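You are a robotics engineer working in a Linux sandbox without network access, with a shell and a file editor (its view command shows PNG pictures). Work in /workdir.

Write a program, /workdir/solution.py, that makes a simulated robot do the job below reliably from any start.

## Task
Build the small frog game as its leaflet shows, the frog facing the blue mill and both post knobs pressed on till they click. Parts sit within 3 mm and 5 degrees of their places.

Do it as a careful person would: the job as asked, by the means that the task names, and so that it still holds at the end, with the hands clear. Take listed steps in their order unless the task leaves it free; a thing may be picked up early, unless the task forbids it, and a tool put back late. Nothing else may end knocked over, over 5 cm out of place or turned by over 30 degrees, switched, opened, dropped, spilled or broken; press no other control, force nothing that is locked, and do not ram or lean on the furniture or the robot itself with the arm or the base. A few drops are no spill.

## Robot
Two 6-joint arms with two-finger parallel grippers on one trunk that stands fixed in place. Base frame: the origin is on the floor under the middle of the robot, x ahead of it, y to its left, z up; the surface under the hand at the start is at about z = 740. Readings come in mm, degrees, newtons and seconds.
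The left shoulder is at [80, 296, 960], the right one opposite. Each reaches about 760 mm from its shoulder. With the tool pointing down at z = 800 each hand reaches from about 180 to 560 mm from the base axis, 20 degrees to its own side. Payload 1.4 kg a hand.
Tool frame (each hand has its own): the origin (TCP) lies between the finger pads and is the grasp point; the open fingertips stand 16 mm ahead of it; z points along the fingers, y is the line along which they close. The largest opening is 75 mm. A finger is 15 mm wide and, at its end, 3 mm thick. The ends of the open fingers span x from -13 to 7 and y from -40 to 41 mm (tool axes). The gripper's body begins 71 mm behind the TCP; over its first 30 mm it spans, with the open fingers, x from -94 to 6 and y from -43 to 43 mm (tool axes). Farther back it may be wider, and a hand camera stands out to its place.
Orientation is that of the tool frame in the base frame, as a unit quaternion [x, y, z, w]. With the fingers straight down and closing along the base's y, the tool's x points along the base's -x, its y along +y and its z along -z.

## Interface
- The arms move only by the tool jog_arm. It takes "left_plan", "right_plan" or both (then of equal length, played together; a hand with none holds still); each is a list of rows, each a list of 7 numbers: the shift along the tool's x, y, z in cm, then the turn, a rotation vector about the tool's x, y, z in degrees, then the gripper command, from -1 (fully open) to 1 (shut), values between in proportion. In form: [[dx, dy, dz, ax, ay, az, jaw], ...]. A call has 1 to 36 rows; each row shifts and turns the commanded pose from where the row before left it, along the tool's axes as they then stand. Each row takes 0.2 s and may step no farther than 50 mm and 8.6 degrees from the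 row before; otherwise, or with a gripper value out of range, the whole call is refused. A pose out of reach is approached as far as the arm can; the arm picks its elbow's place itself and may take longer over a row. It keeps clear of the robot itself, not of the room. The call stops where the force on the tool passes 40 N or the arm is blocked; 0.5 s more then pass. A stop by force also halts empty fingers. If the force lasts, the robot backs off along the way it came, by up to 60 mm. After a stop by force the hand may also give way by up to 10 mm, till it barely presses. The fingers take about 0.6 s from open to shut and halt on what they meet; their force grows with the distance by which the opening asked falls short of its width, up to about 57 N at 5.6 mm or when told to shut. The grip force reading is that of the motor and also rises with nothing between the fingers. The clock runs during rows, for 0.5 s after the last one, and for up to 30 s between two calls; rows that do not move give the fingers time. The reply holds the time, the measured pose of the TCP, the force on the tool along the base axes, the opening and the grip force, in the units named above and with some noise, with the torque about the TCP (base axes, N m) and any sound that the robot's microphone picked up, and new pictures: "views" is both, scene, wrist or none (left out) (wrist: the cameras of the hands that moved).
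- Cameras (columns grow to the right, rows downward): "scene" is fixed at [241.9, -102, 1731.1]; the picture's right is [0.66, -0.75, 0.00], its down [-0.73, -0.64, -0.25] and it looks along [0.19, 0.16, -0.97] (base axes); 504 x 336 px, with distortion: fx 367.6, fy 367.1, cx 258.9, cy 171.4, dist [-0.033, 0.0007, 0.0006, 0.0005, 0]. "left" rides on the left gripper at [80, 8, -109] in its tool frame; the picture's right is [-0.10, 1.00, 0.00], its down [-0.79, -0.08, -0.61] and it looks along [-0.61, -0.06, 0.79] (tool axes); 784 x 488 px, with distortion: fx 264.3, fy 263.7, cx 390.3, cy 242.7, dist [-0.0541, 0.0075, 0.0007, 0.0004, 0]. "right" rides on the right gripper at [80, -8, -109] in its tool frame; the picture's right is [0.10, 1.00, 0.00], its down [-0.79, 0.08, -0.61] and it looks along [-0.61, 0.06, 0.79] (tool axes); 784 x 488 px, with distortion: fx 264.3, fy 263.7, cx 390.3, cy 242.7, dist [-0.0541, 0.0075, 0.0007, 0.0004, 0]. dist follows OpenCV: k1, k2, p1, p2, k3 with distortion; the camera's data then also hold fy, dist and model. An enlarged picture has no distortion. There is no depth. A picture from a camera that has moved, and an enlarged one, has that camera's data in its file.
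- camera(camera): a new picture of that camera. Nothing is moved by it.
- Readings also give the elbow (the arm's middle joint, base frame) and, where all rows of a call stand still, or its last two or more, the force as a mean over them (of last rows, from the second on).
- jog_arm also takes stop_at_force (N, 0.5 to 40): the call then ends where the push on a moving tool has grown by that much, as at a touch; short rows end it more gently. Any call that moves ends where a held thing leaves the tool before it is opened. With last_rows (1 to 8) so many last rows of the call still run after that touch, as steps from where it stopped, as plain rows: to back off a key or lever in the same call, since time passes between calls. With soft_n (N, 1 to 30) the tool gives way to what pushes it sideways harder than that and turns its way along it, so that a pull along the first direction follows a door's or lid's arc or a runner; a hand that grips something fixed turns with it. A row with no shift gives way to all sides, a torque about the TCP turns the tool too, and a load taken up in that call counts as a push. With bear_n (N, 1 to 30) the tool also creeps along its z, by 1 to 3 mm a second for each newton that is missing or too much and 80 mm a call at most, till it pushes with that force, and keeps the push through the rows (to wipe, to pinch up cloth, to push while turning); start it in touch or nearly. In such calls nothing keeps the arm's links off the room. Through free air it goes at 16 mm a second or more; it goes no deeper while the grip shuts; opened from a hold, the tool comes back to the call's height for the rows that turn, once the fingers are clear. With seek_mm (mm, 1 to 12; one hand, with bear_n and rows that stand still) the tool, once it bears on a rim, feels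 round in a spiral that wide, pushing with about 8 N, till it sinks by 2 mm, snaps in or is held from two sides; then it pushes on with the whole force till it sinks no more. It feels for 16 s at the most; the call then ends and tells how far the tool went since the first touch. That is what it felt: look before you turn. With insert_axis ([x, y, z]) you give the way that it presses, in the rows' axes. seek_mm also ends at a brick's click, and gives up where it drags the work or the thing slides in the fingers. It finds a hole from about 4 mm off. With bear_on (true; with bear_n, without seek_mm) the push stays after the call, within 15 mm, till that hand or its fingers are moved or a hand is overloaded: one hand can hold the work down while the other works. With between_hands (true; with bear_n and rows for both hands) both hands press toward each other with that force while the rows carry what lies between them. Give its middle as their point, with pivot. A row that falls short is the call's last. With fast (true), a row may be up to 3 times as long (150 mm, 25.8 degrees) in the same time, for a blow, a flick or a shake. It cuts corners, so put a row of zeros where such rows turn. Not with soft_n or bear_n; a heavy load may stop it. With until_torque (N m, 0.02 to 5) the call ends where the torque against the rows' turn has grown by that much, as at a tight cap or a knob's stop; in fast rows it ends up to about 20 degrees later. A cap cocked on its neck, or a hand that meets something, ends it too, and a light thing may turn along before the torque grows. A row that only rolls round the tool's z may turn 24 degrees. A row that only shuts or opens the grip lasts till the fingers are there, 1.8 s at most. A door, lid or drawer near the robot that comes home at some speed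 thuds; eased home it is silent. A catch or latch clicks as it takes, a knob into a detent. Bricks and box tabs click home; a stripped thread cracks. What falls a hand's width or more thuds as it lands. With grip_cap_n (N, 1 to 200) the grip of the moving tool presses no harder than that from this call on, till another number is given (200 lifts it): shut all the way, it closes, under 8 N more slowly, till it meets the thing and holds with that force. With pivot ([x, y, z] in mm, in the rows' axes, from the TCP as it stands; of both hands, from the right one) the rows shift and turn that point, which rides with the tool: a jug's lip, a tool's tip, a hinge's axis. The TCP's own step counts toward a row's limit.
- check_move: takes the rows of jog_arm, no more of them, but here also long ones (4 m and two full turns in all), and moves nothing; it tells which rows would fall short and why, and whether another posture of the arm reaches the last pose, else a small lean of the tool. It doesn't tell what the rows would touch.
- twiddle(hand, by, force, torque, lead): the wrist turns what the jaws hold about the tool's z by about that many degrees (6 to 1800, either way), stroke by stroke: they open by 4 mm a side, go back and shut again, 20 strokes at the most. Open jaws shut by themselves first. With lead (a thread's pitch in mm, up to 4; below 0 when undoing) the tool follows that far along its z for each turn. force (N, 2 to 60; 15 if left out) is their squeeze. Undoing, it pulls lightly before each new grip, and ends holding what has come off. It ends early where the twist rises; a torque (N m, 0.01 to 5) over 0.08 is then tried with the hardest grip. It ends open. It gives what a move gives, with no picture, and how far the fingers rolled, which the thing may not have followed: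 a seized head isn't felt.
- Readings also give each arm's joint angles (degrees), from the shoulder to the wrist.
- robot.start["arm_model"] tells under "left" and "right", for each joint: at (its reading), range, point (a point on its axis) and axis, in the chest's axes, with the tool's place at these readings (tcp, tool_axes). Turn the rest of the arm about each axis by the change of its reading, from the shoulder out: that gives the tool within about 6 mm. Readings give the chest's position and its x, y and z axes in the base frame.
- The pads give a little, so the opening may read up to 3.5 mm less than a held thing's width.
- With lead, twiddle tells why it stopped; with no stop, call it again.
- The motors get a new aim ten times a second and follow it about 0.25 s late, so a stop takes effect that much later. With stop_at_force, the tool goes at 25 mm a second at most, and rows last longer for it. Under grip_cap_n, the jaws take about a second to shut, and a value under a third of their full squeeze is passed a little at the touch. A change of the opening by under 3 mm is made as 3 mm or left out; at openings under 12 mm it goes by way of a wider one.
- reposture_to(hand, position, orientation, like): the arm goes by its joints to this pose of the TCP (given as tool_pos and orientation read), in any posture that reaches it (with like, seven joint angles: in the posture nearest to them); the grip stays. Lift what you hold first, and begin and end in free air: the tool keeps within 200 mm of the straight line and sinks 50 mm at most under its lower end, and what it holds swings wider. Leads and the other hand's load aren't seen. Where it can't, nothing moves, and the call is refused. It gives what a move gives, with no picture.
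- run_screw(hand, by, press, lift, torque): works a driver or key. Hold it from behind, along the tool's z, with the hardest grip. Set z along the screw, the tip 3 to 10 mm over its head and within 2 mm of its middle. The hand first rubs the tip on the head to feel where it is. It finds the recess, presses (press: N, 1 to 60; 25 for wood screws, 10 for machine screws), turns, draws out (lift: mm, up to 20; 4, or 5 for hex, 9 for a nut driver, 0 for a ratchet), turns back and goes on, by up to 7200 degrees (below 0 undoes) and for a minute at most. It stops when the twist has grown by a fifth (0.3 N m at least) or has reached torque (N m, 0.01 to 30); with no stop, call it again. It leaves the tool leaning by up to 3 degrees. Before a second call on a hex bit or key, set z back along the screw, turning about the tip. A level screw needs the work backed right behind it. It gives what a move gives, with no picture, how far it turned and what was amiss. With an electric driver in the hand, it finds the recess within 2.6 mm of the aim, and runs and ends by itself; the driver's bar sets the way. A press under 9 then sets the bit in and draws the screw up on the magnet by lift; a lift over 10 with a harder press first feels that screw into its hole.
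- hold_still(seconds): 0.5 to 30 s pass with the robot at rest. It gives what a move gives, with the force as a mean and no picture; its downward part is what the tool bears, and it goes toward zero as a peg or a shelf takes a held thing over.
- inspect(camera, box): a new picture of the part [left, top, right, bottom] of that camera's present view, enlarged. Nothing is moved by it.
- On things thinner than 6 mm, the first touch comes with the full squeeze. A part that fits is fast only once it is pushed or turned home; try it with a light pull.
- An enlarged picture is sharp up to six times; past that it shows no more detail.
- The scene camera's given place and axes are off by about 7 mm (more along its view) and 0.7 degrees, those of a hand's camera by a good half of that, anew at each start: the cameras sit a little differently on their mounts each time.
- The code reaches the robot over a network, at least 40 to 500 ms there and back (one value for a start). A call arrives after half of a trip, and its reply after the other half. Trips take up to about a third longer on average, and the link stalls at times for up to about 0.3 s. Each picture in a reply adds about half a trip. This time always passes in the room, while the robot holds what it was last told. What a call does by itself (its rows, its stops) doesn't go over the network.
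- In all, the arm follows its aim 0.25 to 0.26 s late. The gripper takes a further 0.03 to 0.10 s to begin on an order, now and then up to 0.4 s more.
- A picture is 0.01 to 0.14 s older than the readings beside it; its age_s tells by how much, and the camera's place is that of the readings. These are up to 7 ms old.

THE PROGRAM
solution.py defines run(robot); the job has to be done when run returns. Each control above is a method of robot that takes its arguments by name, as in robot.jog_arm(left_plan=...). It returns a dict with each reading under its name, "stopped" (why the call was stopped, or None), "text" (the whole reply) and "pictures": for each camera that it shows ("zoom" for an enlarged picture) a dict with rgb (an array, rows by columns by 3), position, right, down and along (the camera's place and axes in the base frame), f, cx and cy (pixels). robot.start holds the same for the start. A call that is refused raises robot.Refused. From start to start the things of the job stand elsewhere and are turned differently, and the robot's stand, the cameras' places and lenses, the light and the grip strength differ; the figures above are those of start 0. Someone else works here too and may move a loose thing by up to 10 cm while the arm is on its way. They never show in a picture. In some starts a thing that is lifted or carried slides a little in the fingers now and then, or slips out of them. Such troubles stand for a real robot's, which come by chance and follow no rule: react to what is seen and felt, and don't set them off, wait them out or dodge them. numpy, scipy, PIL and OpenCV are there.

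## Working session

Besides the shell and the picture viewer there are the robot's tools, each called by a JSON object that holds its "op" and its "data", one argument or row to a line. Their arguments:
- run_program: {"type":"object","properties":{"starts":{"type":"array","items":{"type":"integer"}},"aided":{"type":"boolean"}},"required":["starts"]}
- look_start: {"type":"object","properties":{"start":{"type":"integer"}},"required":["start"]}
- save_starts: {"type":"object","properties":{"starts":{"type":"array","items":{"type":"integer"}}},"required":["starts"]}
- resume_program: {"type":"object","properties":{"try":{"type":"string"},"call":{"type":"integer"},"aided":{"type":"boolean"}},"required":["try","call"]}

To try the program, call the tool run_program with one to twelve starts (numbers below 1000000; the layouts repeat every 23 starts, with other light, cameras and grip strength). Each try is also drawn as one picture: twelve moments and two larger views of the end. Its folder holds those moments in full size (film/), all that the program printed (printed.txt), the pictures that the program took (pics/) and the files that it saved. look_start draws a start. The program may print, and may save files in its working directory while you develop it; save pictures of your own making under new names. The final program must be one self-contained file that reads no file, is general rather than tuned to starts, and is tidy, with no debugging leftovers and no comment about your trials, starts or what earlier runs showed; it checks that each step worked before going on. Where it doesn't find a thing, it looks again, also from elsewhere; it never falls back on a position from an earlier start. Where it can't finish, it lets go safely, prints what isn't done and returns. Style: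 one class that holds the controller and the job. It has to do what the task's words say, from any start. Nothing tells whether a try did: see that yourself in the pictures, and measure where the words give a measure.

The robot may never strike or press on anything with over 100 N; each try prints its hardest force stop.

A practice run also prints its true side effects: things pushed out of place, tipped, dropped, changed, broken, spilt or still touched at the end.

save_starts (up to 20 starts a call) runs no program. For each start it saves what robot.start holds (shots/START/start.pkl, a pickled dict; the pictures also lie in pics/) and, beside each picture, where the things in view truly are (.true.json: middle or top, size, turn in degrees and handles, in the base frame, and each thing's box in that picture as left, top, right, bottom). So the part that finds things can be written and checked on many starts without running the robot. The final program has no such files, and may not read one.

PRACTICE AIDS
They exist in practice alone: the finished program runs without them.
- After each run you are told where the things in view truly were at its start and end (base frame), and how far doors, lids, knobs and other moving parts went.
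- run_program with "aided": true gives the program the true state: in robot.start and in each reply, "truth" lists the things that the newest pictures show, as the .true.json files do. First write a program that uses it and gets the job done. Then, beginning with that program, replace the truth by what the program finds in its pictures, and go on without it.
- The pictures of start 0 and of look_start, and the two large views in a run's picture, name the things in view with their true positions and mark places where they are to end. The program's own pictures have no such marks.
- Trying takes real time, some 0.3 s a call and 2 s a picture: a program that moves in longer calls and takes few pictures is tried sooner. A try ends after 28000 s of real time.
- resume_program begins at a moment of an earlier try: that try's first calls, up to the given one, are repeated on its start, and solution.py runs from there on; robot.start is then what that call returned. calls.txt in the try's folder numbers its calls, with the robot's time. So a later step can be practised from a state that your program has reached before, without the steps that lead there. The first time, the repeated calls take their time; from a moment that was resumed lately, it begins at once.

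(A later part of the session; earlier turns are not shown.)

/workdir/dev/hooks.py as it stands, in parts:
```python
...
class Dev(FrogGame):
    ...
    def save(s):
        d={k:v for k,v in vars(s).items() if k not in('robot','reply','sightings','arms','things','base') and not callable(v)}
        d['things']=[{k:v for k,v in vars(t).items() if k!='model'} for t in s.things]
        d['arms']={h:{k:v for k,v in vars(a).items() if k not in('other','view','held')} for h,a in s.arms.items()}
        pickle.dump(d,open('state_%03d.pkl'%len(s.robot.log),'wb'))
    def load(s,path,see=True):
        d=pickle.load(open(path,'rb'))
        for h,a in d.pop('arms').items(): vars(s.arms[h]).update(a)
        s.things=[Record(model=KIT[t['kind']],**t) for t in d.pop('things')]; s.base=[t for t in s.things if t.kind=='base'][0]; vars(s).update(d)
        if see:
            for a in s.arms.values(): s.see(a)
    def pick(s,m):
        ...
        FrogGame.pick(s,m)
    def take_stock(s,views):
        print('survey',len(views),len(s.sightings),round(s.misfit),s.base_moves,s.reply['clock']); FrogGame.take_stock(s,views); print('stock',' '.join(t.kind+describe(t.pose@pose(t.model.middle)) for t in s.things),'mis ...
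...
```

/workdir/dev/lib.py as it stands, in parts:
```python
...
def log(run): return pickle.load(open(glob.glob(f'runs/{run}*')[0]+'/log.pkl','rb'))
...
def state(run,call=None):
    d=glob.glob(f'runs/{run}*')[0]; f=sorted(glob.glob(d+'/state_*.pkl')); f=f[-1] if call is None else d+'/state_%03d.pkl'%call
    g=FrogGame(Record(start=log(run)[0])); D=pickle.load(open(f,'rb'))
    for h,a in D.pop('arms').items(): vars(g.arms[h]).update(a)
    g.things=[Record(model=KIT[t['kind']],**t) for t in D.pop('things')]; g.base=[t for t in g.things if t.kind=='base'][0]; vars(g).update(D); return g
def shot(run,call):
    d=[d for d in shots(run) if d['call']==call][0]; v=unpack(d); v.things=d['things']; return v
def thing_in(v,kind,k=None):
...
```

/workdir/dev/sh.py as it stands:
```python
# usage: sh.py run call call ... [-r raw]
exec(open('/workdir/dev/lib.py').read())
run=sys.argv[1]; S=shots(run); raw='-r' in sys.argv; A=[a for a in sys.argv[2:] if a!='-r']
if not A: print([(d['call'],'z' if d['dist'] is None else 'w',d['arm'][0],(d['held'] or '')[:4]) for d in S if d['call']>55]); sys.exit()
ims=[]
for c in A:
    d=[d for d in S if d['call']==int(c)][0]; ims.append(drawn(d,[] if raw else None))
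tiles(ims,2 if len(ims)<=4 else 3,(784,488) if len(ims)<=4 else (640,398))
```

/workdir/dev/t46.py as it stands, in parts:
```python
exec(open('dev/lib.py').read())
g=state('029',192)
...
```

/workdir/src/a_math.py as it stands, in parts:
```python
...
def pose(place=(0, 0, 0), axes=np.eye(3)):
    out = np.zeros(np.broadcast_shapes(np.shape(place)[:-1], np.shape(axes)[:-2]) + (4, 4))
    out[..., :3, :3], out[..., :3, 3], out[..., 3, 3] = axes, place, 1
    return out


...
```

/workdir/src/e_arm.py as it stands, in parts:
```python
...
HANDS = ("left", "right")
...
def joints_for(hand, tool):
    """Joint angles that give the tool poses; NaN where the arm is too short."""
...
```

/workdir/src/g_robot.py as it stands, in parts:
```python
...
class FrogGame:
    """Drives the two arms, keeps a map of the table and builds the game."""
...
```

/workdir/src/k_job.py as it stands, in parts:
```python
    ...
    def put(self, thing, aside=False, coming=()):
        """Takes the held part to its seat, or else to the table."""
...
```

```bash
cd /workdir && grep -v "^chest" runs/030_start1/printed.txt | cut -c1-150 | head -230
```

```text
== call 194 t=0 cpu=23 PICK bridge right w46 d4 sq1 c7.1 tilt 32 from (648 -312 740 y-55 t0) to (528 -360 740 y-173 t0)
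confirm bridge 0.7 483 [-1.5  2.3 -1.2  0.3 -0.2  0.1]
confirm bridge 0.59 997 [-0.3 -1.5 -0.1  0.2 -0.1 -0.1]
gripped bridge 46.0 45.0 0.8
  in hand 0.61 505 [ 0.6  0.3 -0.  -0.4 -2.1 -0.3]
  in hand 0.67 507 [-0.5 -0.2 -0.1  0.4  2.   0. ]
down 0.5 -0.4 [-2.2, -0.1, 0.8]
down -2.0 -0.9 [-0.3, -0.2, 1.8]
down -4.5 -0.9 [-3.6, 0.9, 1.7]
confirm bridge 0.64 522 [-0.1  0.7  0.9  0.5 -0.2  0.1]
== call 217 t=428 cpu=47 PICK bridge right w12 d4 sq1 c0.0 tilt 0 from (512 -364 740 y-4 t0) to 1
confirm bridge 0.1 464 [-10.8 -15.6  -3.2  -2.1   2.   -0.4]
Setback: the bridge is not where it was
spot sun 0.04 [ 654. -184.  769.]
spot sun 0.03 [ 500. -221.  764.]
spot frog 0.05 [ 655. -321.  763.]
spot bridge 0.08 [ 397. -228.  757.]
spot bridge 0.04 [ 655. -179.  764.]
Setback: not found: bridge
spot sun 0.04 [ 657. -178.  773.]
Setback: not found: bridge
Setback: the right arm was stopped on its way
spot bridge 0.81 [ 474. -351.  746.]
== call 380 t=833 cpu=160 PICK bridge right w46 d12 sq1 c11.2 tilt 39 from (492 -361 746 y-119 t87) to (492 -336 740 y174 t0)
confirm bridge 0.62 465 [ 0.1 -0.3  0.8 -0.7 -1.8  0.1]
confirm bridge 0.59 872 [ 0.9  0.4  0.3 -0.1 -0.5  0.1]
gripped bridge 46.0 45.0 1.2
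  in hand 0.83 358 [-0.2 -0.7 -0.2  0.3 -0.6  0.1]
  in hand 0.8 357 [ 0.5 -0.   0.7 -0.4  0.1 -0.5]
down 0.5 0.6 [-1.2, 1.2, 1.9]
down -2.0 -1.1 [-4.0, 2.4, 2.6]
down -4.5 -1.1 [-2.8, 0.8, 2.0]
confirm bridge 0.71 391 [-0.4 -1.3 -0.2 -0.3  0.  -0.1]
== call 405 t=878 cpu=168 PICK bridge right w12 d4 sq1 c0.5 tilt 17 from (530 -354 740 y144 t1) to 1
confirm bridge 0.75 416 [ 1.   0.9 -1.  -0.1 -0.3 -0. ]
confirm bridge 0.78 830 [-0.1 -0.4 -0.7  0.5  0.7  0. ]
gripped bridge 12.0 11.2 1.4
  in hand 0.83 296 [ 1.3  0.8 -0.4  1.   0.8 -0.1]
  in hand 0.68 291 [-0.1  0.3 -0.  -0.5 -0.2 -0.2]
  in hand 0.71 283 [-0.2  0.1  0.7  0.1  0.1 -0.2]
hover bridge [-0.1 -2.4 21.4 -0.9 -0.4 -0.1] 2.36
  in hand 0.69 275 [ 0.1 -0.1 -0.2  0.1  0.1  0.3]
hover bridge [-0.3 -0.6 17.6 -0.2 -0.2  0.1] 0.67
entered 2.9 [ 0.   0.7  2.9  0.2 -0.  -0. ] [-0.1, 0.8, 0.4]
lowered -0.5 [ 0.3  0.3 -0.5  0.2 -0.1 -0. ] [2.1, 1.8, 5.0]
seated bridge 0.75 365 [ 0.1 -0.2 -0.  -0.5  0.4  0.2]
== call 436 t=924 cpu=194 PICK side board left w8 d4 sq1 c0.2 tilt 16 from (460 68 749 y9 t0) to 1
confirm side board 0.81 161 [ 0.9  0.2  0.2 -0.4 -0.2 -0.1]
confirm side board 0.84 320 [ 0.1  0.6 -0.1  0.2 -0.2  0.1]
gripped side board 8.0 7.0 1.5
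  in hand 0.73 224 [ 0.5  0.  -0.1  0.3 -0.5 -0.2]
  in hand 0.75 222 [-0.3 -0.3 -0.1 -0.   0.1  0.1]
  in hand 0.87 215 [ 0.1  0.  -0.  -0.  -0.1  0. ]
hover side board [-0.4  0.  33.8  0.3  0.3  0.1] 0.42
entered 19.3 [-0.1  0.2 19.3  0.3  0.1  0.2] [2.5, -2.0, 0.2]
lowered -0.1 [-0.5 -0.9 -0.1  0.1 -0.  -0.2] [-2.2, 1.9, 2.3]
seated side board 0.8 234 [-0.6 -0.1 -0.1  0.1 -0.3 -0.1]
== call 462 t=985 cpu=218 PICK side board right w8 d9 sq1 c1.8 tilt 32 from (454 106 749 y9 t0) to 0
confirm side board 0.73 112 [-8.4 -1.  -4.7 -0.6  2.2  0. ]
confirm side board 0.61 247 [ 0.6 -0.1  0.3 -0.1 -0.2 -0. ]
gripped side board 8.0 7.0 5.6
  in hand 0.75 182 [-0.   3.1 -0.3 -1.   0.9 -0.1]
  in hand 0.83 181 [ 0.   0.7  0.  -2.2 -1.7  0.9]
  in hand 0.66 182 [-0.1 -0.7  0.2  2.5 -0.4 -0.6]
hover side board [-4.5 -3.  35.4 -2.8  0.7 -0.7] 6.0
  in hand 0.82 187 [ 0.   1.   0.4 -2.5 -0.5  0.6]
hover side board [-4.3  2.1 32.4  2.3  0.4  1. ] 5.55
  in hand 0.63 182 [-0.  -0.9 -0.4  2.6  0.7 -0.6]
hover side board [-5.1 -1.3 35.7 -2.3  1.5 -0.9] 5.79
entered 22.5 [-4.2 -1.8 22.5 -0.3  0.8  0.2] [-3.5, 0.2, 2.1]
lowered -3.9 [-3.6  0.  -3.9  0.2  0.5 -0.1] [-1.5, 0.5, 0.9]
seated side board 0.87 189 [-0.  -0.2  0.  -0.1 -0.4 -0.1]
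== call 501 t=1061 cpu=240 PICK back board right w8 d4 sq1 c1.0 tilt 48 from (448 144 750 y-171 t0) to 0
confirm back board 0.75 180 [ 2.4  2.5  3.8  0.3 -0.4 -0.4]
confirm back board 0.66 397 [-2.6 -0.3 -1.   0.2 -1.6 -0.4]
gripped back board 8.0 7.2 1.7
  in hand 0.83 249 [ 3.  -0.7  2.1 -0.4  1.7  0.3]
base moved [-0.2  3.1 -0.  -0.5  0.1  0.4]
  in hand 0.9 249 [ 0.   0.2 -0.4 -0.1 -0.1  0.2]
  in hand 0.62 246 [-3.8 -0.1 -2.6  0.1 -3.3 -0. ]
hover back board [  0.5   1.7 101.2   2.9   0.7  -0.1] 1.82
  in hand 0.63 247 [ 1.8 -0.1  1.1  0.   1.5  0.2]
hover back board [-2.9  0.2 94.9 -1.4  0.2 -0.2] 3.15
  in hand 0.87 195 [ 0.   0.2  0.7  0.1  1.7 -0.2]
hover back board [ 0.4  0.6 93.  -1.6 -0.1  0.3] 1.05
entered 90.2 [ 0.4  0.2 90.2  0.1 -0.7 -0.1] [7.1, -0.4, 1.4]
  in hand 0.6 247 [ 0.1 -0.2 -0.9 -0.2 -1.8  0.2]
base moved [ 0.7 -4.2  0.6 -1.   0.1 -0.5]
hover back board [  2.    1.5 104.7   2.9  -1.1   0.2] 2.8
  in hand 0.67 246 [-1.2 -0.1 -0.8  0.  -0.8  0.1]
hover back board [-0.9 -1.6 92.5 -1.3  0.7  0. ] 1.78
  in hand 0.63 247 [ 0.4  0.1  0.5  0.   0.3 -0.1]
hover back board [ 3.3 -1.4 97.3 -0.6 -1.   0.2] 3.85
entered 78.4 [-0.3 -0.4 78.4 -0.1  0.4 -0.1] [4.7, -0.4, 0.5]
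lowered 5.7 [ 0.2  0.3  5.7  0.4  0.1 -0.3] [1.1, -2.1, 4.1]
lowered 4.1 [ 0.5  2.1  4.1  1.6 -0.1 -0.1] [0.8, -2.7, 4.2]
  in hand 0.94 249 [ 2.6  0.2  2.2 -0.2  2.3 -0.2]
hover back board [ 1.  -3.5 96.3 -1.1 -0.3  0.2] 3.67
  in hand 0.6 246 [-2.6 -0.2 -2.7 -0.1 -2.3  0.2]
hover back board [ 1.1  3.2 98.5  2.8 -0.1  0.1] 3.52
  in hand 0.66 247 [ 0.2  0.   0.6  0.1  0.5 -0. ]
hover back board [-0.4  0.9 93.1 -0.7 -0.2  0.1] 1.07
entered 81.4 [-0.5 -0.3 81.4 -0.2  0.3 -0.1] [5.0, 0.8, -0.2]
lowered 5.4 [-0.6 -0.3  5.4  0.1  0.5 -0.1] [0.6, -2.2, 2.4]
lowered 4.1 [-1.   1.1  4.1  0.9  0.6 -0. ] [0.4, -3.0, 4.6]
  in hand 0.96 249 [ 2.4  0.1  2.2  0.   1.8 -0.2]
hover back board [ 1.2 -4.2 94.8 -1.3 -0.3 -0.2] 4.49
  in hand 0.95 249 [-0.  -0.   0.   0.1 -0.   0. ]
hover back board [-1.1 -1.3 89.7 -0.8  0.4  0.2] 1.92
  in hand 0.83 247 [ 0.1 -0.  -0.3 -0.  -0.1  0.1]
hover back board [ 0.4 -0.4 95.9  0.2 -0.3  0.5] 1.26
entered 82.6 [ 0.4  0.1 82.6 -0.   0.1 -0.2] [3.5, 0.5, 0.4]
lowered 0.3 [-0.4 -0.1  0.3 -0.2  0.3 -0.4] [0.3, -2.0, 0.1]
seated back board 0.96 65 [-1.4  0.   1.  -0.2 -0.2 -0.4]
== call 583 t=1207 cpu=266 PICK rail right w24 d12 sq1 c2.3 tilt 16 from (317 -47 740 y97 t0) to 0
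confirm rail 0.99 265 [-0.9 -0.4 -0.5 -0.1 -0.  -0.1]
confirm rail 0.99 497 [ 0.5 -0.3  0.2  0.  -0.1 -0. ]
gripped rail 24.0 23.4 0.8
  in hand 0.94 176 [-0.3 -1.1  0.  -0.5  0.5  0.1]
  in hand 0.89 178 [-0.4  0.7 -0.3  0.   0.1  0. ]
  in hand 0.82 176 [-0.1  0.  -0.   0.1  0.1 -0. ]
base moved [-1.5  3.7  0.2 -0.2 -0.   0.5]
hover rail [ 2.1 -7.9 32.2  0.3  0.1 -0.8] 8.93
  in hand 0.83 176 [ 0.  -0.  -0.1  0.  -0.1  0. ]
hover rail [-1.3  2.  29.2 -0.2 -0.1  0.6] 3.32
  in hand 0.84 176 [-0.   0.   0.1 -0.   0.1 -0. ]
hover rail [-0.   0.2 26.2  0.5  0.3 -0.3] 0.73
entered 20.2 [ 1.2  0.4 20.2  0.3 -0.5 -0.2] [4.8, -1.0, 1.3]
  in hand 0.82 177 [ 0.1 -0.  -0.1  0.   0.   0. ]
hover rail [ 0.2 -0.2 39.5  0.1 -0.9  0.3] 0.85
entered 21.7 [-0.2 -0.1 21.7  0.2 -0.4  0.2] [4.8, 0.7, 0.7]
  in hand 0.81 177 [-0.  -0.   0.  -0.   0.1 -0. ]
hover rail [-0.5 -1.8 37.4  0.1 -0.3  0. ] 1.99
  in hand 0.83 179 [-0.3 -0.1  2.1  0.1 -0.6  0. ]
hover rail [ 0.3 -0.7 21.8 -0.9  0.3  0.5] 1.52
  in hand 0.82 179 [ 0.1 -0.  -0.1  0.1  0.   0. ]
hover rail [-1.   1.5 29.1  0.6  0.2  0.3] 2.26
entered 22.1 [-0.9  2.6 22.1  0.4 -0.2  0.1] [4.8, 0.1, 4.1]
  in hand 0.82 179 [-0.  -0.  -0.1  0.  -0.1  0. ]
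hover rail [ 0.4  1.5 33.8 -0.1 -0.6  0.2] 1.75
  in hand 0.84 179 [-0.   0.   0.1 -0.   0.1 -0. ]
hover rail [ 0.5 -0.2 26.7  0.3  0.2 -0.3] 1.21
  in hand 0.82 179 [ 0.   0.  -0.1  0.  -0.   0. ]
hover rail [-0.6  1.5 32.1  0.1 -0.3  0.5] 2.25
entered 10.2 [-0.5  0.1 10.2  0.   0.5 -0.2] [6.5, 1.9, 0.3]
lowered 0.8 [-0.4  0.   0.8  0.3  0.3 -0.3] [7.8, 2.3, 3.0]
seated rail 0.82 268 [-0.2  0.3 -0.1 -0.1 -0.4 -0.1]
== call 649 t=1320 cpu=325 PICK knob left w23 d9 sq1 c0.9 tilt 32 from (509 251 740 y178 t0) to 1
confirm knob 0.64 417 [ 1.3 -1.6 -0.9 -0.7 -0.2 -0. ]
confirm knob 0.59 869 [-0.1 -0.8  0.2 -0.3  0.1  0. ]
gripped knob 23.0 20.9 5.1
  in hand 0.42 417 [ 0.4  5.2 -0.7  0.2  0.8 -0.3]
base moved [ 1.2 -3.1 -1.1 -0.2  0.1 -0.5]
  in hand 0.49 419 [ 0.2 -0.1  0.1  0.  -0.1 -0. ]
  in hand 0.48 418 [ 0.  -0.1 -0.2  0.  -0.   0. ]
hover knob [-3.1 -0.4 18.3  0.2 -0.1 -0. ] 3.08
  in hand 0.51 417 [ 0.2 -0.  -0.4 -0.3 -0.4  0.3]
hover knob [ 0.9  0.9 13.2  0.3 -0.5 -0.8] 1.44
  in hand 0.49 417 [-0.   0.   0.1  0.   0.1 -0. ]
hover knob [ 0.8 -0.4 16.6 -0.5 -0.1 -0.2] 0.97
entered 6.9 [ 1.2 -0.2  6.9 -0.1 -0.6  0.1] [3.3, -1.5, 4.2]
lowered 1.8 [ 0.6 -0.8  1.8 -0.1 -0.6 -0.3] [-2.9, 1.9, 1.8]
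lowered 1.6 [ 0.6 -1.2  1.6 -0.3 -0.8 -0.2] [2.3, -0.3, 7.1]
press -8 1.4 [ 0.4 -1.1  1.4 -0.3 -0.8 -0.1] [-8.0, 2.9, 1.0]  turn about the tool's z of: [110.0, -130.0]
press -13 1.2 [ 0.7 -1.3  1.2 -0.5 -1.1 -0.1] [-1.2, 1.7, 7.2] bout the tool's z of: [110.0, -130.0]
press -18 1.0 [ 0.7 -1.3  1.  -0.7 -1.2 -0. ] [1.6, 0.0, 9.2] bout the tool's z of: [110.0, -130.0]
press -23 0.8 [ 0.9 -1.2  0.8 -0.8 -1.5 -0. ] [0.2, 0.6, 10.5] bout the tool's z of: [110.0, -130.0]
press -28 -0.2 [ 0.6 -1.4 -0.1 -1.2 -1.9  0.3] [-0.5, 1.2, 10.8] l's z of: [110.0, -130.0]
heard: snap
press -33 -0.5 [ 0.7 -1.6 -0.5 -1.3 -2.   0.1] [-4.4, 2.4, 10.0] bout the tool's z of: [100.0, -130.0]
press -38 -0.8 [ 0.9 -1.8 -0.8 -1.3 -2.1  0.1] [-4.0, 2.6, 12.3] bout the tool's z of: [100.0, -130.0]
seated knob 0.54 496 [ 0.7 -0.2  1.  -0.2 -0.2 -0.1]
== call 700 t=1429 cpu=373 PICK knob left w29 d12 sq0 c9.2 tilt 48 from (599 28 740 y-164 t0) to (296 -120 740 y164 t0)
confirm knob 0.65 419 [ 0.1 -0.4 -2.  -0.1  0.2 -0.3]
confirm knob 0.5 834 [ 0.7 -0.3  0.7  0.   0.   0. ]
gripped knob 29.0 20.7 3.2
  in hand 0.43 383 [-0.  -2.5 -0.8  0.8 -0.2 -0.4]
Setback: there is nowhere to put the knob
Setback: there is nowhere to put the knob
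Setback: there is nowhere to put the knob
Setback: there is nowhere to put the knob
Setback: there is nowhere to put the knob
Setback: there is nowhere to put the knob
Setback: there is nowhere to put the knob
Setback: there is nowhere to put the knob
Not done: knob, sun
end call 716 t=1513 cpu=765
```

```bash
cd /workdir && export OMP_NUM_THREADS=1; python3 - <<'P'
s=open('dev/hooks.py').read()
s=s.replace("""if k not in('other','view','held')} for h,a in s.arms.items()}""","""if k not in('other','view','held')} for h,a in s.arms.items()}
        d['holds']={h:[t is a.held for t in s.things].index(True) for h,a in s.arms.items() if a.held}""")
s=s.replace("""s.base=[t for t in s.things if t.kind=='base'][0]; vars(s).update(d)""","""s.base=[t for t in s.things if t.kind=='base'][0]
        for h,i in d.pop('holds',{}).items(): s.arms[h].held=s.things[i]
        vars(s).update(d)""")
s=s.replace("    def take_stock(","""    def put(s,*a,**k):
        s.save(); print('  -- put, call',len(s.robot.log)); FrogGame.put(s,*a,**k)
    def search(s,*a):
        s.save(); print('  -- search, call',len(s.robot.log)); FrogGame.search(s,*a)
    def take_stock(""")
open('dev/hooks.py','w').write(s)
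s=open('dev/lib.py').read()
s=s.replace("""g.base=[t for t in g.things if t.kind=='base'][0]; vars(g).update(D); return g""","""g.base=[t for t in g.things if t.kind=='base'][0]
    for h,i in D.pop('holds',{}).items(): g.arms[h].held=g.things[i]
    vars(g).update(D); return g""")
s+='''
def moves(run,a,b):
    st,L=log(run); prev={}
    for i,(n,k,o,aim) in enumerate(L):
        for h in HANDS:
            if h+'_tool_pos' in o and (h+'_plan' in k or k.get('hand')==h):
                rd=pose(o[h+'_tool_pos'],Rotation.from_quat(o[h+'_orientation']).as_matrix()); j=joints_for(h,rd)
                if a<=i+1<=b: print(i+1,h[0],len(k.get(h+'_plan',[])),j,'d',j-prev.get(h,j),'aim-',joints_for(h,aim[h])-j,o[h+'_ft_force'],o['stopped'] or '')
                prev[h]=j
'''
open('dev/lib.py','w').write(s)
P
python3 - <<'P'
exec(open('dev/lib.py').read())
np.set_printoptions(precision=2, suppress=True, linewidth=190,formatter={'float':lambda x:'%.2f'%x})
moves('030',462,500)
st,L=log('030')
for i,(n,k,o,a) in enumerate(L):
    if o.get('stopped') or 'out of reach' in o.get('text','') : print(i+1,n,o['stopped'],o['text'][:600])
import collections
print(collections.Counter(l for n,k,o,a in L for l in o.get('text','').split('\n') if l.startswith('heard')))
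P
```

```text
463 l 14 [12.92 -12.49 99.80 80.12 0.28 1.11] d [47.29 -63.01 55.60 6.68 7.23 37.07] aim- [-0.71 0.10 0.22 0.01 0.10 -0.21] [1.4, -0.3, 0.8] 
464 r 2 [-11.96 -12.56 100.11 80.19 0.28 0.60] d [-0.04 -0.46 0.11 0.21 0.11 0.07] aim- [-0.36 -0.01 0.04 0.15 0.21 0.02] [0.7, 0.0, 0.7] 
465 r 17 [50.34 54.26 27.73 66.52 19.76 31.77] d [62.30 66.82 -72.38 -13.67 19.48 31.17] aim- [0.24 -0.54 1.87 -1.01 0.20 0.27] [2.6, 3.8, 1.5] 
467 r 4 [50.62 59.66 34.37 56.87 18.35 32.49] d [0.28 5.40 6.65 -9.65 -1.41 0.72] aim- [-0.02 1.20 -0.91 0.54 -0.55 -0.01] [-3.8, -7.6, -0.1] 
469 r 4 [49.62 62.56 30.90 56.58 18.50 31.16] d [-1.00 2.90 -3.47 -0.29 0.15 -1.33] aim- [-0.04 0.62 -0.40 0.50 0.30 0.03] [2.5, 5.0, 0.6] 
470 r 4 [49.83 61.59 32.43 56.72 18.86 31.88] d [0.20 -0.97 1.53 0.14 0.35 0.72] aim- [-0.13 1.60 -1.90 0.78 -0.06 -0.43] [-1.1, 0.2, -0.4] 
471 r 4 [49.45 66.16 27.15 57.56 17.94 31.31] d [-0.37 4.56 -5.29 0.83 -0.92 -0.57] aim- [-0.30 0.74 -0.39 0.48 -0.48 -0.56] [-4.7, -5.1, -0.2] 
472 r 1 [49.29 66.00 28.34 56.99 18.46 30.73] d [-0.17 -0.15 1.20 -0.57 0.52 -0.58] aim- [-0.24 -0.66 -0.23 0.05 0.03 -0.13] [3.7, 5.5, -0.8] 
473 r 2 [49.21 65.33 27.71 56.73 17.76 31.02] d [-0.08 -0.68 -0.63 -0.26 -0.70 0.29] aim- [-0.17 -0.22 -0.57 0.25 -0.28 0.54] [-5.1, -5.9, -0.4] 
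474 r 2 [49.21 65.62 27.33 56.67 18.18 31.36] d [0.00 0.29 -0.38 -0.06 0.42 0.34] aim- [-0.17 -0.51 -0.19 0.31 -0.70 0.20] [3.7, 4.1, 1.2] 
475 r 5 [48.95 65.34 20.69 63.48 17.65 31.60] d [-0.26 -0.27 -6.64 6.81 -0.53 0.24] aim- [-0.02 1.38 -1.23 0.94 0.06 0.19] [-5.3, -5.8, -0.5] 
477 r 17 [19.47 11.08 85.16 47.76 10.15 11.82] d [-29.48 -54.26 64.47 -15.72 -7.50 -19.78] aim- [-0.39 -0.66 0.13 -0.45 -0.31 -0.24] [1.9, 0.1, 0.4] 
480 r 5 [20.20 19.64 90.02 36.78 12.17 11.95] d [0.73 8.56 4.86 -10.98 2.02 0.13] aim- [0.15 0.71 -0.10 -0.56 0.50 -0.26] [-3.2, -1.1, 0.3] 
482 r 4 [18.74 19.44 90.92 35.58 8.79 11.35] d [-1.46 -0.20 0.90 -1.19 -3.37 -0.60] aim- [-0.30 0.48 0.19 -1.01 -0.09 -0.28] [0.4, 0.4, 1.1] 
483 r 5 [18.54 18.92 91.18 35.56 9.15 11.25] d [-0.20 -0.53 0.26 -0.02 0.36 -0.10] aim- [-0.13 0.84 0.02 -1.52 0.63 -0.21] [0.2, 0.0, 1.2] 
484 r 4 [18.90 19.37 91.00 35.59 9.30 11.24] d [0.36 0.46 -0.19 0.03 0.15 -0.01] aim- [0.23 0.53 0.14 -2.07 0.50 -0.17] [-1.8, -0.1, 1.9] 
485 r 4 [19.07 19.39 91.11 35.23 8.93 11.25] d [0.16 0.01 0.11 -0.36 -0.37 0.01] aim- [0.11 0.39 0.07 -2.25 -0.10 -0.14] [-2.4, -0.4, 2.5] 
487 r 5 [20.03 20.03 89.72 37.02 11.98 12.24] d [0.97 0.65 -1.39 1.79 3.04 0.99] aim- [0.15 0.76 -0.45 -2.00 0.76 0.21] [-0.9, 0.4, 1.5] 
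488 r 4 [20.09 20.09 89.30 37.53 12.10 11.55] d [0.05 0.05 -0.42 0.51 0.12 -0.69] aim- [0.11 0.87 -0.35 -2.52 0.71 -0.06] [-2.0, -0.8, 1.7] 
489 r 4 [20.21 20.13 88.96 38.01 12.34 11.98] d [0.12 0.05 -0.34 0.48 0.24 0.43] aim- [-0.04 0.95 -0.09 -3.00 0.47 0.45] [-1.4, -0.7, 1.0] 
490 r 4 [19.75 20.05 89.31 37.54 11.59 12.21] d [-0.46 -0.09 0.35 -0.47 -0.75 0.22] aim- [-0.32 1.14 -0.30 -2.52 0.17 0.18] [-1.2, 1.3, 2.3] 
492 r 4 [18.58 19.62 91.84 34.28 8.97 11.12] d [-1.17 -0.43 2.53 -3.26 -2.61 -1.09] aim- [-0.31 0.46 -0.76 -1.74 0.14 -0.35] [-1.0, 1.1, 0.9] 
493 r 5 [18.54 19.39 90.84 35.68 9.10 10.94] d [-0.04 -0.23 -1.00 1.40 0.13 -0.18] aim- [-0.28 0.33 -0.06 -3.12 1.00 -0.15] [-2.0, -0.5, 1.2] 
494 r 4 [18.57 19.32 91.16 35.31 9.25 11.63] d [0.03 -0.07 0.32 -0.38 0.15 0.69] aim- [-0.29 0.19 -0.09 -2.77 0.91 0.06] [-1.0, -0.6, 1.3] 
495 r 4 [18.57 18.63 91.76 34.88 9.59 11.10] d [-0.01 -0.69 0.60 -0.43 0.34 -0.53] aim- [-0.28 0.70 -0.59 -2.34 0.54 -0.42] [-1.5, -0.1, 0.5] 
496 r 8 [18.52 19.92 93.00 32.58 8.96 10.92] d [-0.04 1.29 1.25 -2.30 -0.63 -0.18] aim- [-0.20 0.79 -0.23 -3.03 0.06 -0.19] [-3.5, 0.2, 2.1] 
497 r 7 [18.91 22.34 96.30 26.60 8.99 11.52] d [0.39 2.42 3.29 -5.98 0.03 0.59] aim- [0.08 0.67 -0.71 -2.15 0.95 0.01] [-1.5, 0.5, 0.9] 
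498 r 1 [18.89 22.29 96.17 26.78 8.97 11.50] d [-0.02 -0.05 -0.13 0.18 -0.01 -0.02] aim- [-0.24 -0.04 -0.69 -1.68 0.26 -0.11] [-3.1, -0.2, -0.9] 
499 r 2 [18.80 22.29 96.23 25.59 9.00 11.41] d [-0.08 0.00 0.06 -1.19 0.03 -0.08] aim- [-0.15 -0.05 -0.75 -0.49 0.23 -0.02] [-1.5, -0.1, -0.8] 
500 r 4 [19.34 17.10 96.87 27.77 9.72 11.95] d [0.54 -5.20 0.64 2.18 0.72 0.53] aim- [0.37 -0.56 -0.04 0.77 0.38 0.36] [4.4, 1.4, 0.0] 
367 jog_arm stopped in row 16 (right hand): the held thing left the tool; the commanded pose is now the measured one clock: 802.6
left_tool_pos: [440.8, 211.1, 953.5]
left_orientation: [0.448, 0.846, 0.038, 0.288]
left_ft_force: [0.5, 1.6, 0.7]
left_moment: [-0.02, 0.02, -0.03]
left_finger_gap: 75.0
left_finger_force: 0.1
left_joint angles: [16.2, 3.9, 0.0, 111.3, 31.1, 87.7, -38.9]
left_elbow: [96.2, 288.8, 1223.0]
right_tool_pos: [598.5, -284.2, 967.9]
right_orientation: [0.733, 0.625, 0.251, -0.096]
right_ft_force: [-0.1, -0.7, -0.1]
right_moment: [-0.02, -0.02, -0.01]
right_finger_gap: 27.2
right_finger_force: 0.0
right_joint angles: [-11.2, 58.7, 0.0, 30.4, 80.6, 60.4, 90.7]
right_elbow: [300.9, -347.8,
Counter({'heard: thud': 1, 'heard: snap': 1})
```

```bash
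cd /workdir && export OMP_NUM_THREADS=1; python3 dev/sh.py 030 466 468 476 486 
```

```text
(no output)
```

View /workdir/pics/b.png

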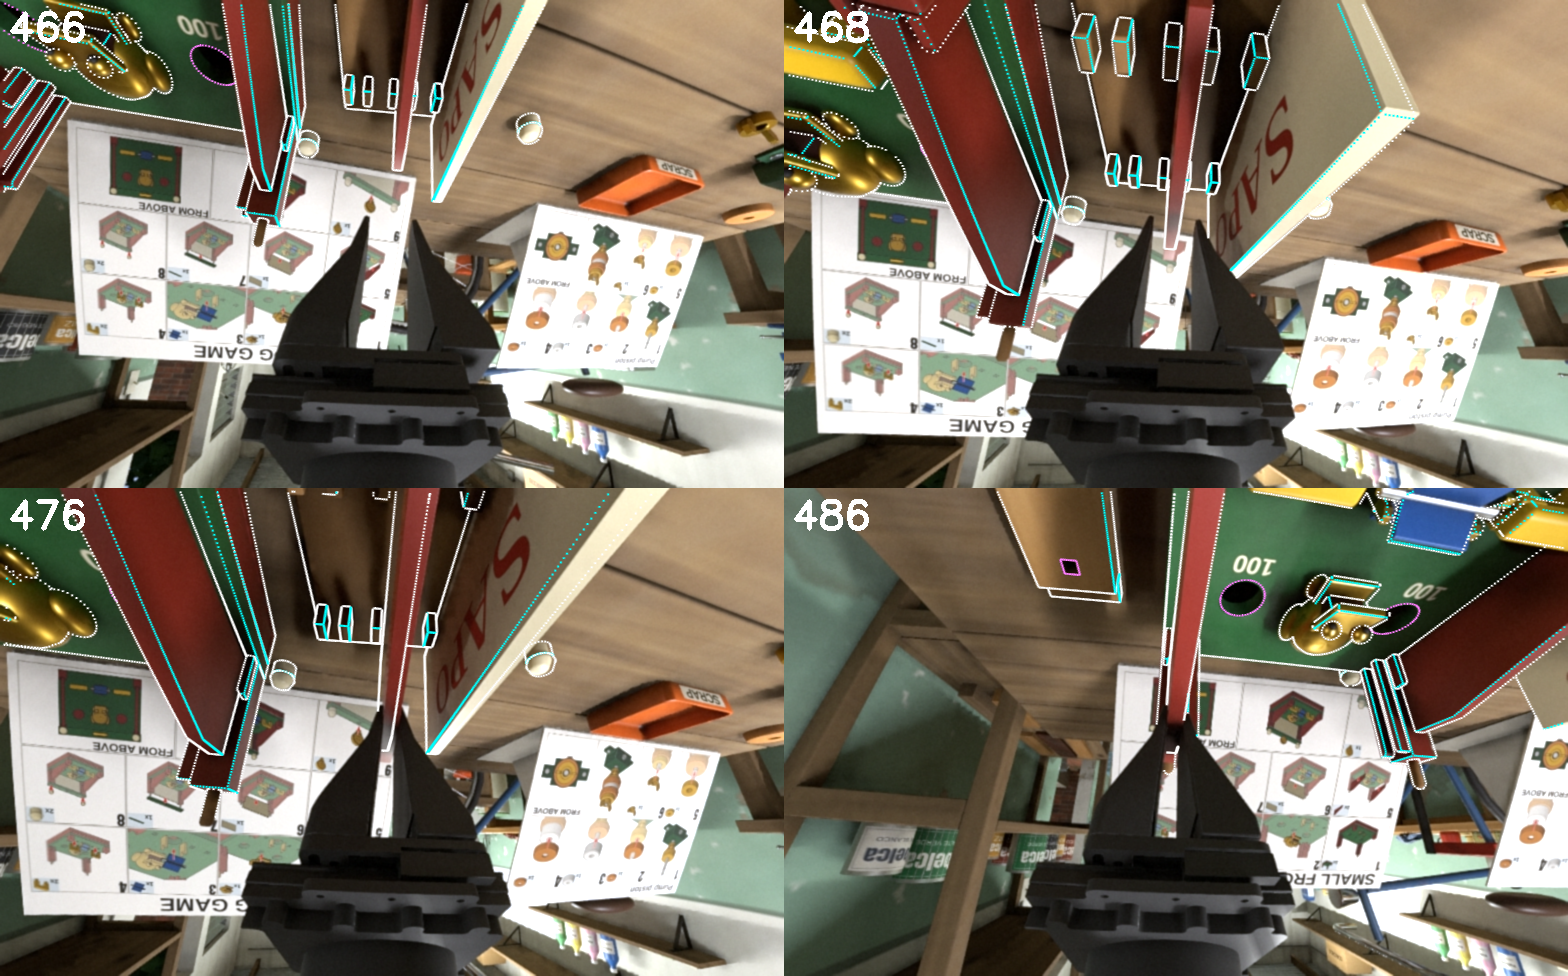

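```bash
cd /workdir && cat src/d_vision.py
```

```text
# ---------------------------------------------------------------- pictures

WOBBLE = 2.0        # mm by which views from different postures disagree
ROUGH = 0.2         # mm by which a model's edges may be off


def project(view, points):
    """Pixels of points that are given in the camera's frame."""
    xy = points[..., :2] / np.maximum(points[..., 2:], 1.0)
    if view.dist is not None:
        k1, k2, p1, p2 = view.dist[:4]
        x, y = xy[..., :1], xy[..., 1:]
        r2 = np.minimum(x * x + y * y, 5)
        xy = xy * (1 + k1 * r2 + k2 * r2 * r2) + np.concatenate(
            [2 * p1 * x * y + p2 * (r2 + 2 * x * x), p1 * (r2 + 2 * y * y) + 2 * p2 * x * y], -1)
    return xy * view.focal + view.centre


def rays_of(view, pixels):
    """Directions, in the camera's frame, that the pixels look along."""
    pixels = np.asarray(pixels, float)
    rays = np.concatenate([(pixels - view.centre) / view.focal, np.ones_like(pixels[..., :1])], -1)
    for _ in range(8):
        rays[..., :2] += (pixels - project(view, rays)) / view.focal
    return unit(rays)


def within(view, pixels, margin=0):
    return ((pixels >= margin) & (pixels <= view.size - 1 - margin)).all(-1)


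def sample(image, pixels):
    """The image's values at an array (n, m, 2) of pixels."""
    return cv2.remap(image, pixels.astype(np.float32), None, cv2.INTER_LINEAR, borderMode=cv2.BORDER_REPLICATE)


def ramp(value, low, high):
    return np.clip((value - low) / (high - low), 0, 1)


def likeness(rgb):
    """How well each colour of the kit fits each of these values, from 0 to 1, along a new last axis."""
    r, g, b = np.moveaxis(np.log(rgb + 5), -1, 0)
    warm, cold, light = r - g, b - g, rgb.max(-1)
    return np.stack([
        ramp(warm, -0.04, -0.16) * ramp(cold, 0.08, -0.04),
        ramp(warm, 0.42, 0.58) * ramp(cold, -0.58, -0.42),
        ramp(cold, -0.56, -0.78) * ramp(warm, 0.7, 0.52) * ramp(warm - 0.5 * cold, 0.05, 0.25),
        ramp(cold, 0.12, 0.25) * ramp(warm, -0.04, -0.15),
        ramp(warm, 0.16, 0.11) * ramp(warm, -0.08, -0.03) * ramp(cold, -0.5, -0.38) * ramp(cold, -0.03, -0.1) * ramp(light, 35, 65),
        ramp(warm, 0.1, 0.17) * ramp(warm, 0.5, 0.4) * ramp(cold, -0.72, -0.6) * ramp(cold, -0.12, -0.24),
        ramp(cold, -0.22, -0.12) * ramp(cold, 0.25, 0.15) * ramp(np.abs(warm), 0.2, 0.1) * ramp(light, 130, 90),
        np.full_like(warm, 0.5)], -1)


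def make_view(picture, balance=np.ones(3)):
    """The picture with its colours balanced. What is too bright to have a colour is taken for cream."""
    rgb = picture["rgb"].astype(np.float32) * np.float32(balance)
    glare = (ramp(picture["rgb"].max(-1), 235.0, 252.0) * ramp(picture["rgb"].min(-1), 170.0, 200.0))[..., None]
    rgb = np.float32(rgb + glare * (rgb[..., 1:2] * (1.03, 1.0, 0.82) - rgb))
    axes = np.c_[picture["right"], picture["down"], picture["along"]]
    return Record(rgb=cv2.GaussianBlur(rgb, (0, 0), 0.6), size=np.array(rgb.shape[1::-1]), dist=picture.get("dist"),
                  focal=np.array([picture["f"], picture.get("fy", picture["f"])]),
                  centre=np.array([picture["cx"], picture["cy"]]),
                  camera=pose(picture["position"], Rotation.from_matrix(axes).as_matrix()))


def visible_outline(view, model, at, others, count):
    """About so many outline points of the model, which lies at that pose in the camera's frame."""
    eye = inverse(at)[:3, 3]
    pixel = max(norm(eye - model.middle) - model.radius / 2, 40) / view.focal[0]
    line = outline(model, eye, max(2 * pixel, 16 * model.radius / count))
    line.points, line.across = carry(at, line.points), line.across @ at[:3, :3].T
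    keep = (line.points[:, 2] > 25) & within(view, project(view, line.points), 3)
    for other, other_at in others:
        back = inverse(other_at)
        keep[keep] = ~hidden(other, back[:3, 3], carry(back, line.points[keep]))
    return Record(**{key: value[keep] for key, value in vars(line).items()})


def find_edges(view, line, reach, inward):
    """For each outline point, the three best edges of the picture across it, within reach pixels.

    inward is what an edge counts that has the model's colour on both sides.
    """
    pixels = project(view, line.points)
    along = project(view, line.points + 0.05 * unit(np.cross(line.points, line.across))) - pixels
    normals = unit(along[:, ::-1] * (1, -1))
    normals *= np.sign((normals * (project(view, line.points + 0.05 * line.across) - pixels)).sum(1))[:, None]
    stride = max(0.5, reach / 16)
    side = int(np.ceil(2.0 / stride))
    steps = np.arange(-int(reach / stride) - side - 1, int(reach / stride) + side + 2) * stride
    track = pixels[:, None] + steps[None, :, None] * normals[:, None]
    profile = sum(sample(view.rgb, track + k * unit(along)[:, None]) for k in (-1, 0, 1)) / 3
    slope = ndimage.gaussian_filter1d(profile, max(0.7, 0.6 / stride), axis=1, order=1, mode="nearest")
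    slope = np.sqrt((slope ** 2).sum(2) + 2 * slope.var(2) * 3)[:, side:-side]
    inner, outer = profile[:, :-2 * side], profile[:, 2 * side:]
    contrast = np.log(outer + 12) - np.log(inner + 12)
    strength = np.sqrt((contrast ** 2).mean(2) + 3 * contrast.var(2))
    rows = np.arange(len(pixels))
    like_in, like_out = likeness(inner)[rows, :, line.colour], likeness(outer)[rows, :, line.colour]
    kind = line.kind[:, None]
    fits = np.where(kind == 1, like_in * (1 - (1 - inward) * like_out), np.where(
        kind == 2, like_in * (contrast.mean(2) < 0), inward * np.minimum(like_in, like_out)))
    weight = (strength ** 2 / (strength ** 2 + 0.12 ** 2) * (0.1 * inward + fits))[:, 1:-1]
    before, here, after = slope[:, :-2], slope[:, 1:-1], slope[:, 2:]
    weight *= (here > before) & (here >= after) & (here > 0.25 * ndimage.maximum_filter1d(here, 2 * side + 1, axis=1))
    places = steps[side + 1:-side - 1] + stride * np.clip(0.5 * (after - before) / (2 * here - before - after + 1e-6), -0.5, 0.5)
    best = np.argsort(-weight, 1)[:, :3]
    return Record(pixels=pixels, normals=normals, places=np.take_along_axis(places, best, 1),
                  weights=np.take_along_axis(weight, best, 1))


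def match_edges(view, points, edges, origin, swell, spread):
    """Misses (pixels), weights and the misses' slopes with respect to a shift and turn about the origin."""
    pixels = project(view, points)
    misses = edges.places - (((pixels - edges.pixels) * edges.normals).sum(1) + swell)[:, None]
    weights = edges.weights / (1 + (misses / spread) ** 2) ** 2
    pick = np.arange(len(points)), weights.argmax(1)
    slopes = np.stack([((project(view, points + 0.01 * axis) - pixels) * edges.normals).sum(1) * 100 for axis in (X, Y, Z)], 1)
    return misses[pick], weights[pick], np.c_[slopes, np.radians(np.cross(points - origin, slopes))]


def fit(model, start, sights, slack, doubt=(30.0, 20.0), count=500, by_last=False):
    """Refines the model's pose on the edges in the sights, each (view, camera's pose, other models and poses).

    slack is how far (mm) the start may be off; doubt is how firmly it is kept (mm and degrees, or a
    6 x 6 information matrix). The model may be a little too stout or slim, and each of several cameras a little
    out of place; by_last takes the last one's place for exact. The result tells how well the outline matched.
    """
    size = 7 + 3 * len(sights)
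    exact = [(by_last or len(sights) == 1) and norm(camera[:3, 3] - sights[-1][1][:3, 3]) < 0.5 for _, camera, _ in sights]
    prior = np.diag(np.r_[np.ones(6), ROUGH, np.repeat(np.where(exact, 1e-3, WOBBLE), 3)] ** -2.0)
    prior[:6, :6] = np.diag(np.repeat(doubt, 3) ** -2.0) if np.ndim(doubt) == 1 else doubt
    middle = pose(model.middle)
    at, swell, nudges = start @ middle, 0.0, np.zeros((len(sights), 3))
    finest = min(norm(at[:3, 3] - camera[:3, 3]) / view.focal[0] for view, camera, _ in sights)
    rounds = [slack * 0.45 ** k for k in range(8) if slack * 0.45 ** k > 3 * finest] + [3 * finest]
    for reach in rounds:
        found = []
        for k, (view, camera, others) in enumerate(sights):
            back = inverse(camera)
            here = back @ pose(nudges[k]) @ at
            line = visible_outline(view, model, here @ inverse(middle), [(m, back @ p) for m, p in others],
                                   count if reach == rounds[-1] else count // 2)
            if len(line.points) > 3:
                scale = view.focal[0] / norm(here[:3, 3])
                edges = find_edges(view, line, max(3.0, reach * scale), 0.4 - 0.35 * ramp(reach, 1.0, 3.0))
                found.append((k, view, back, carry(inverse(here), line.points), edges, scale, line.kind > 0))
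        if not found:
            return Record(pose=start, score=0.0, share=0.0, points=0)
        for narrow in (0.6, 0.45, 0.3, 0.22):
            information, pull, matched, total = np.zeros((size, size)), np.zeros(size), 0.0, 0
            for k, view, back, points, edges, scale, contour in found:
                here, spread = back @ pose(nudges[k]) @ at, max(3.0, reach * scale) * narrow
                misses, weights, slopes = match_edges(view, carry(here, points), edges, here[:3, 3], swell * scale * contour, spread)
                slopes = (slopes.reshape(-1, 2, 3) @ back[:3, :3]).reshape(-1, 6)
                slopes = np.c_[slopes, scale * contour, np.kron(np.eye(len(sights))[k], slopes[:, :3])]
                trust = weights / (spread ** 2 + (ROUGH * scale) ** 2) * min(0.5, 40 / len(points))
                information += slopes.T @ (slopes * trust[:, None])
                pull += slopes.T @ (misses * trust)
                matched += np.minimum(2.5 * weights, 1)[contour].sum()
                total += contour.sum()
            step = np.linalg.solve(information + prior, pull + prior @ np.r_[offset(at, start @ middle), -swell, -nudges.ravel()])
            at, swell, nudges = moved(at, step[:6]), swell + step[6], nudges + step[7:].reshape(-1, 3)
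    return Record(pose=at @ inverse(middle), score=matched, share=matched / max(total, 1), points=total)


def best_fit(model, starts, *how):
    """The fit, from one of the starts, that matches the most edges."""
    return max((fit(model, start, *how) for start in starts), key=lambda result: result.score)
```

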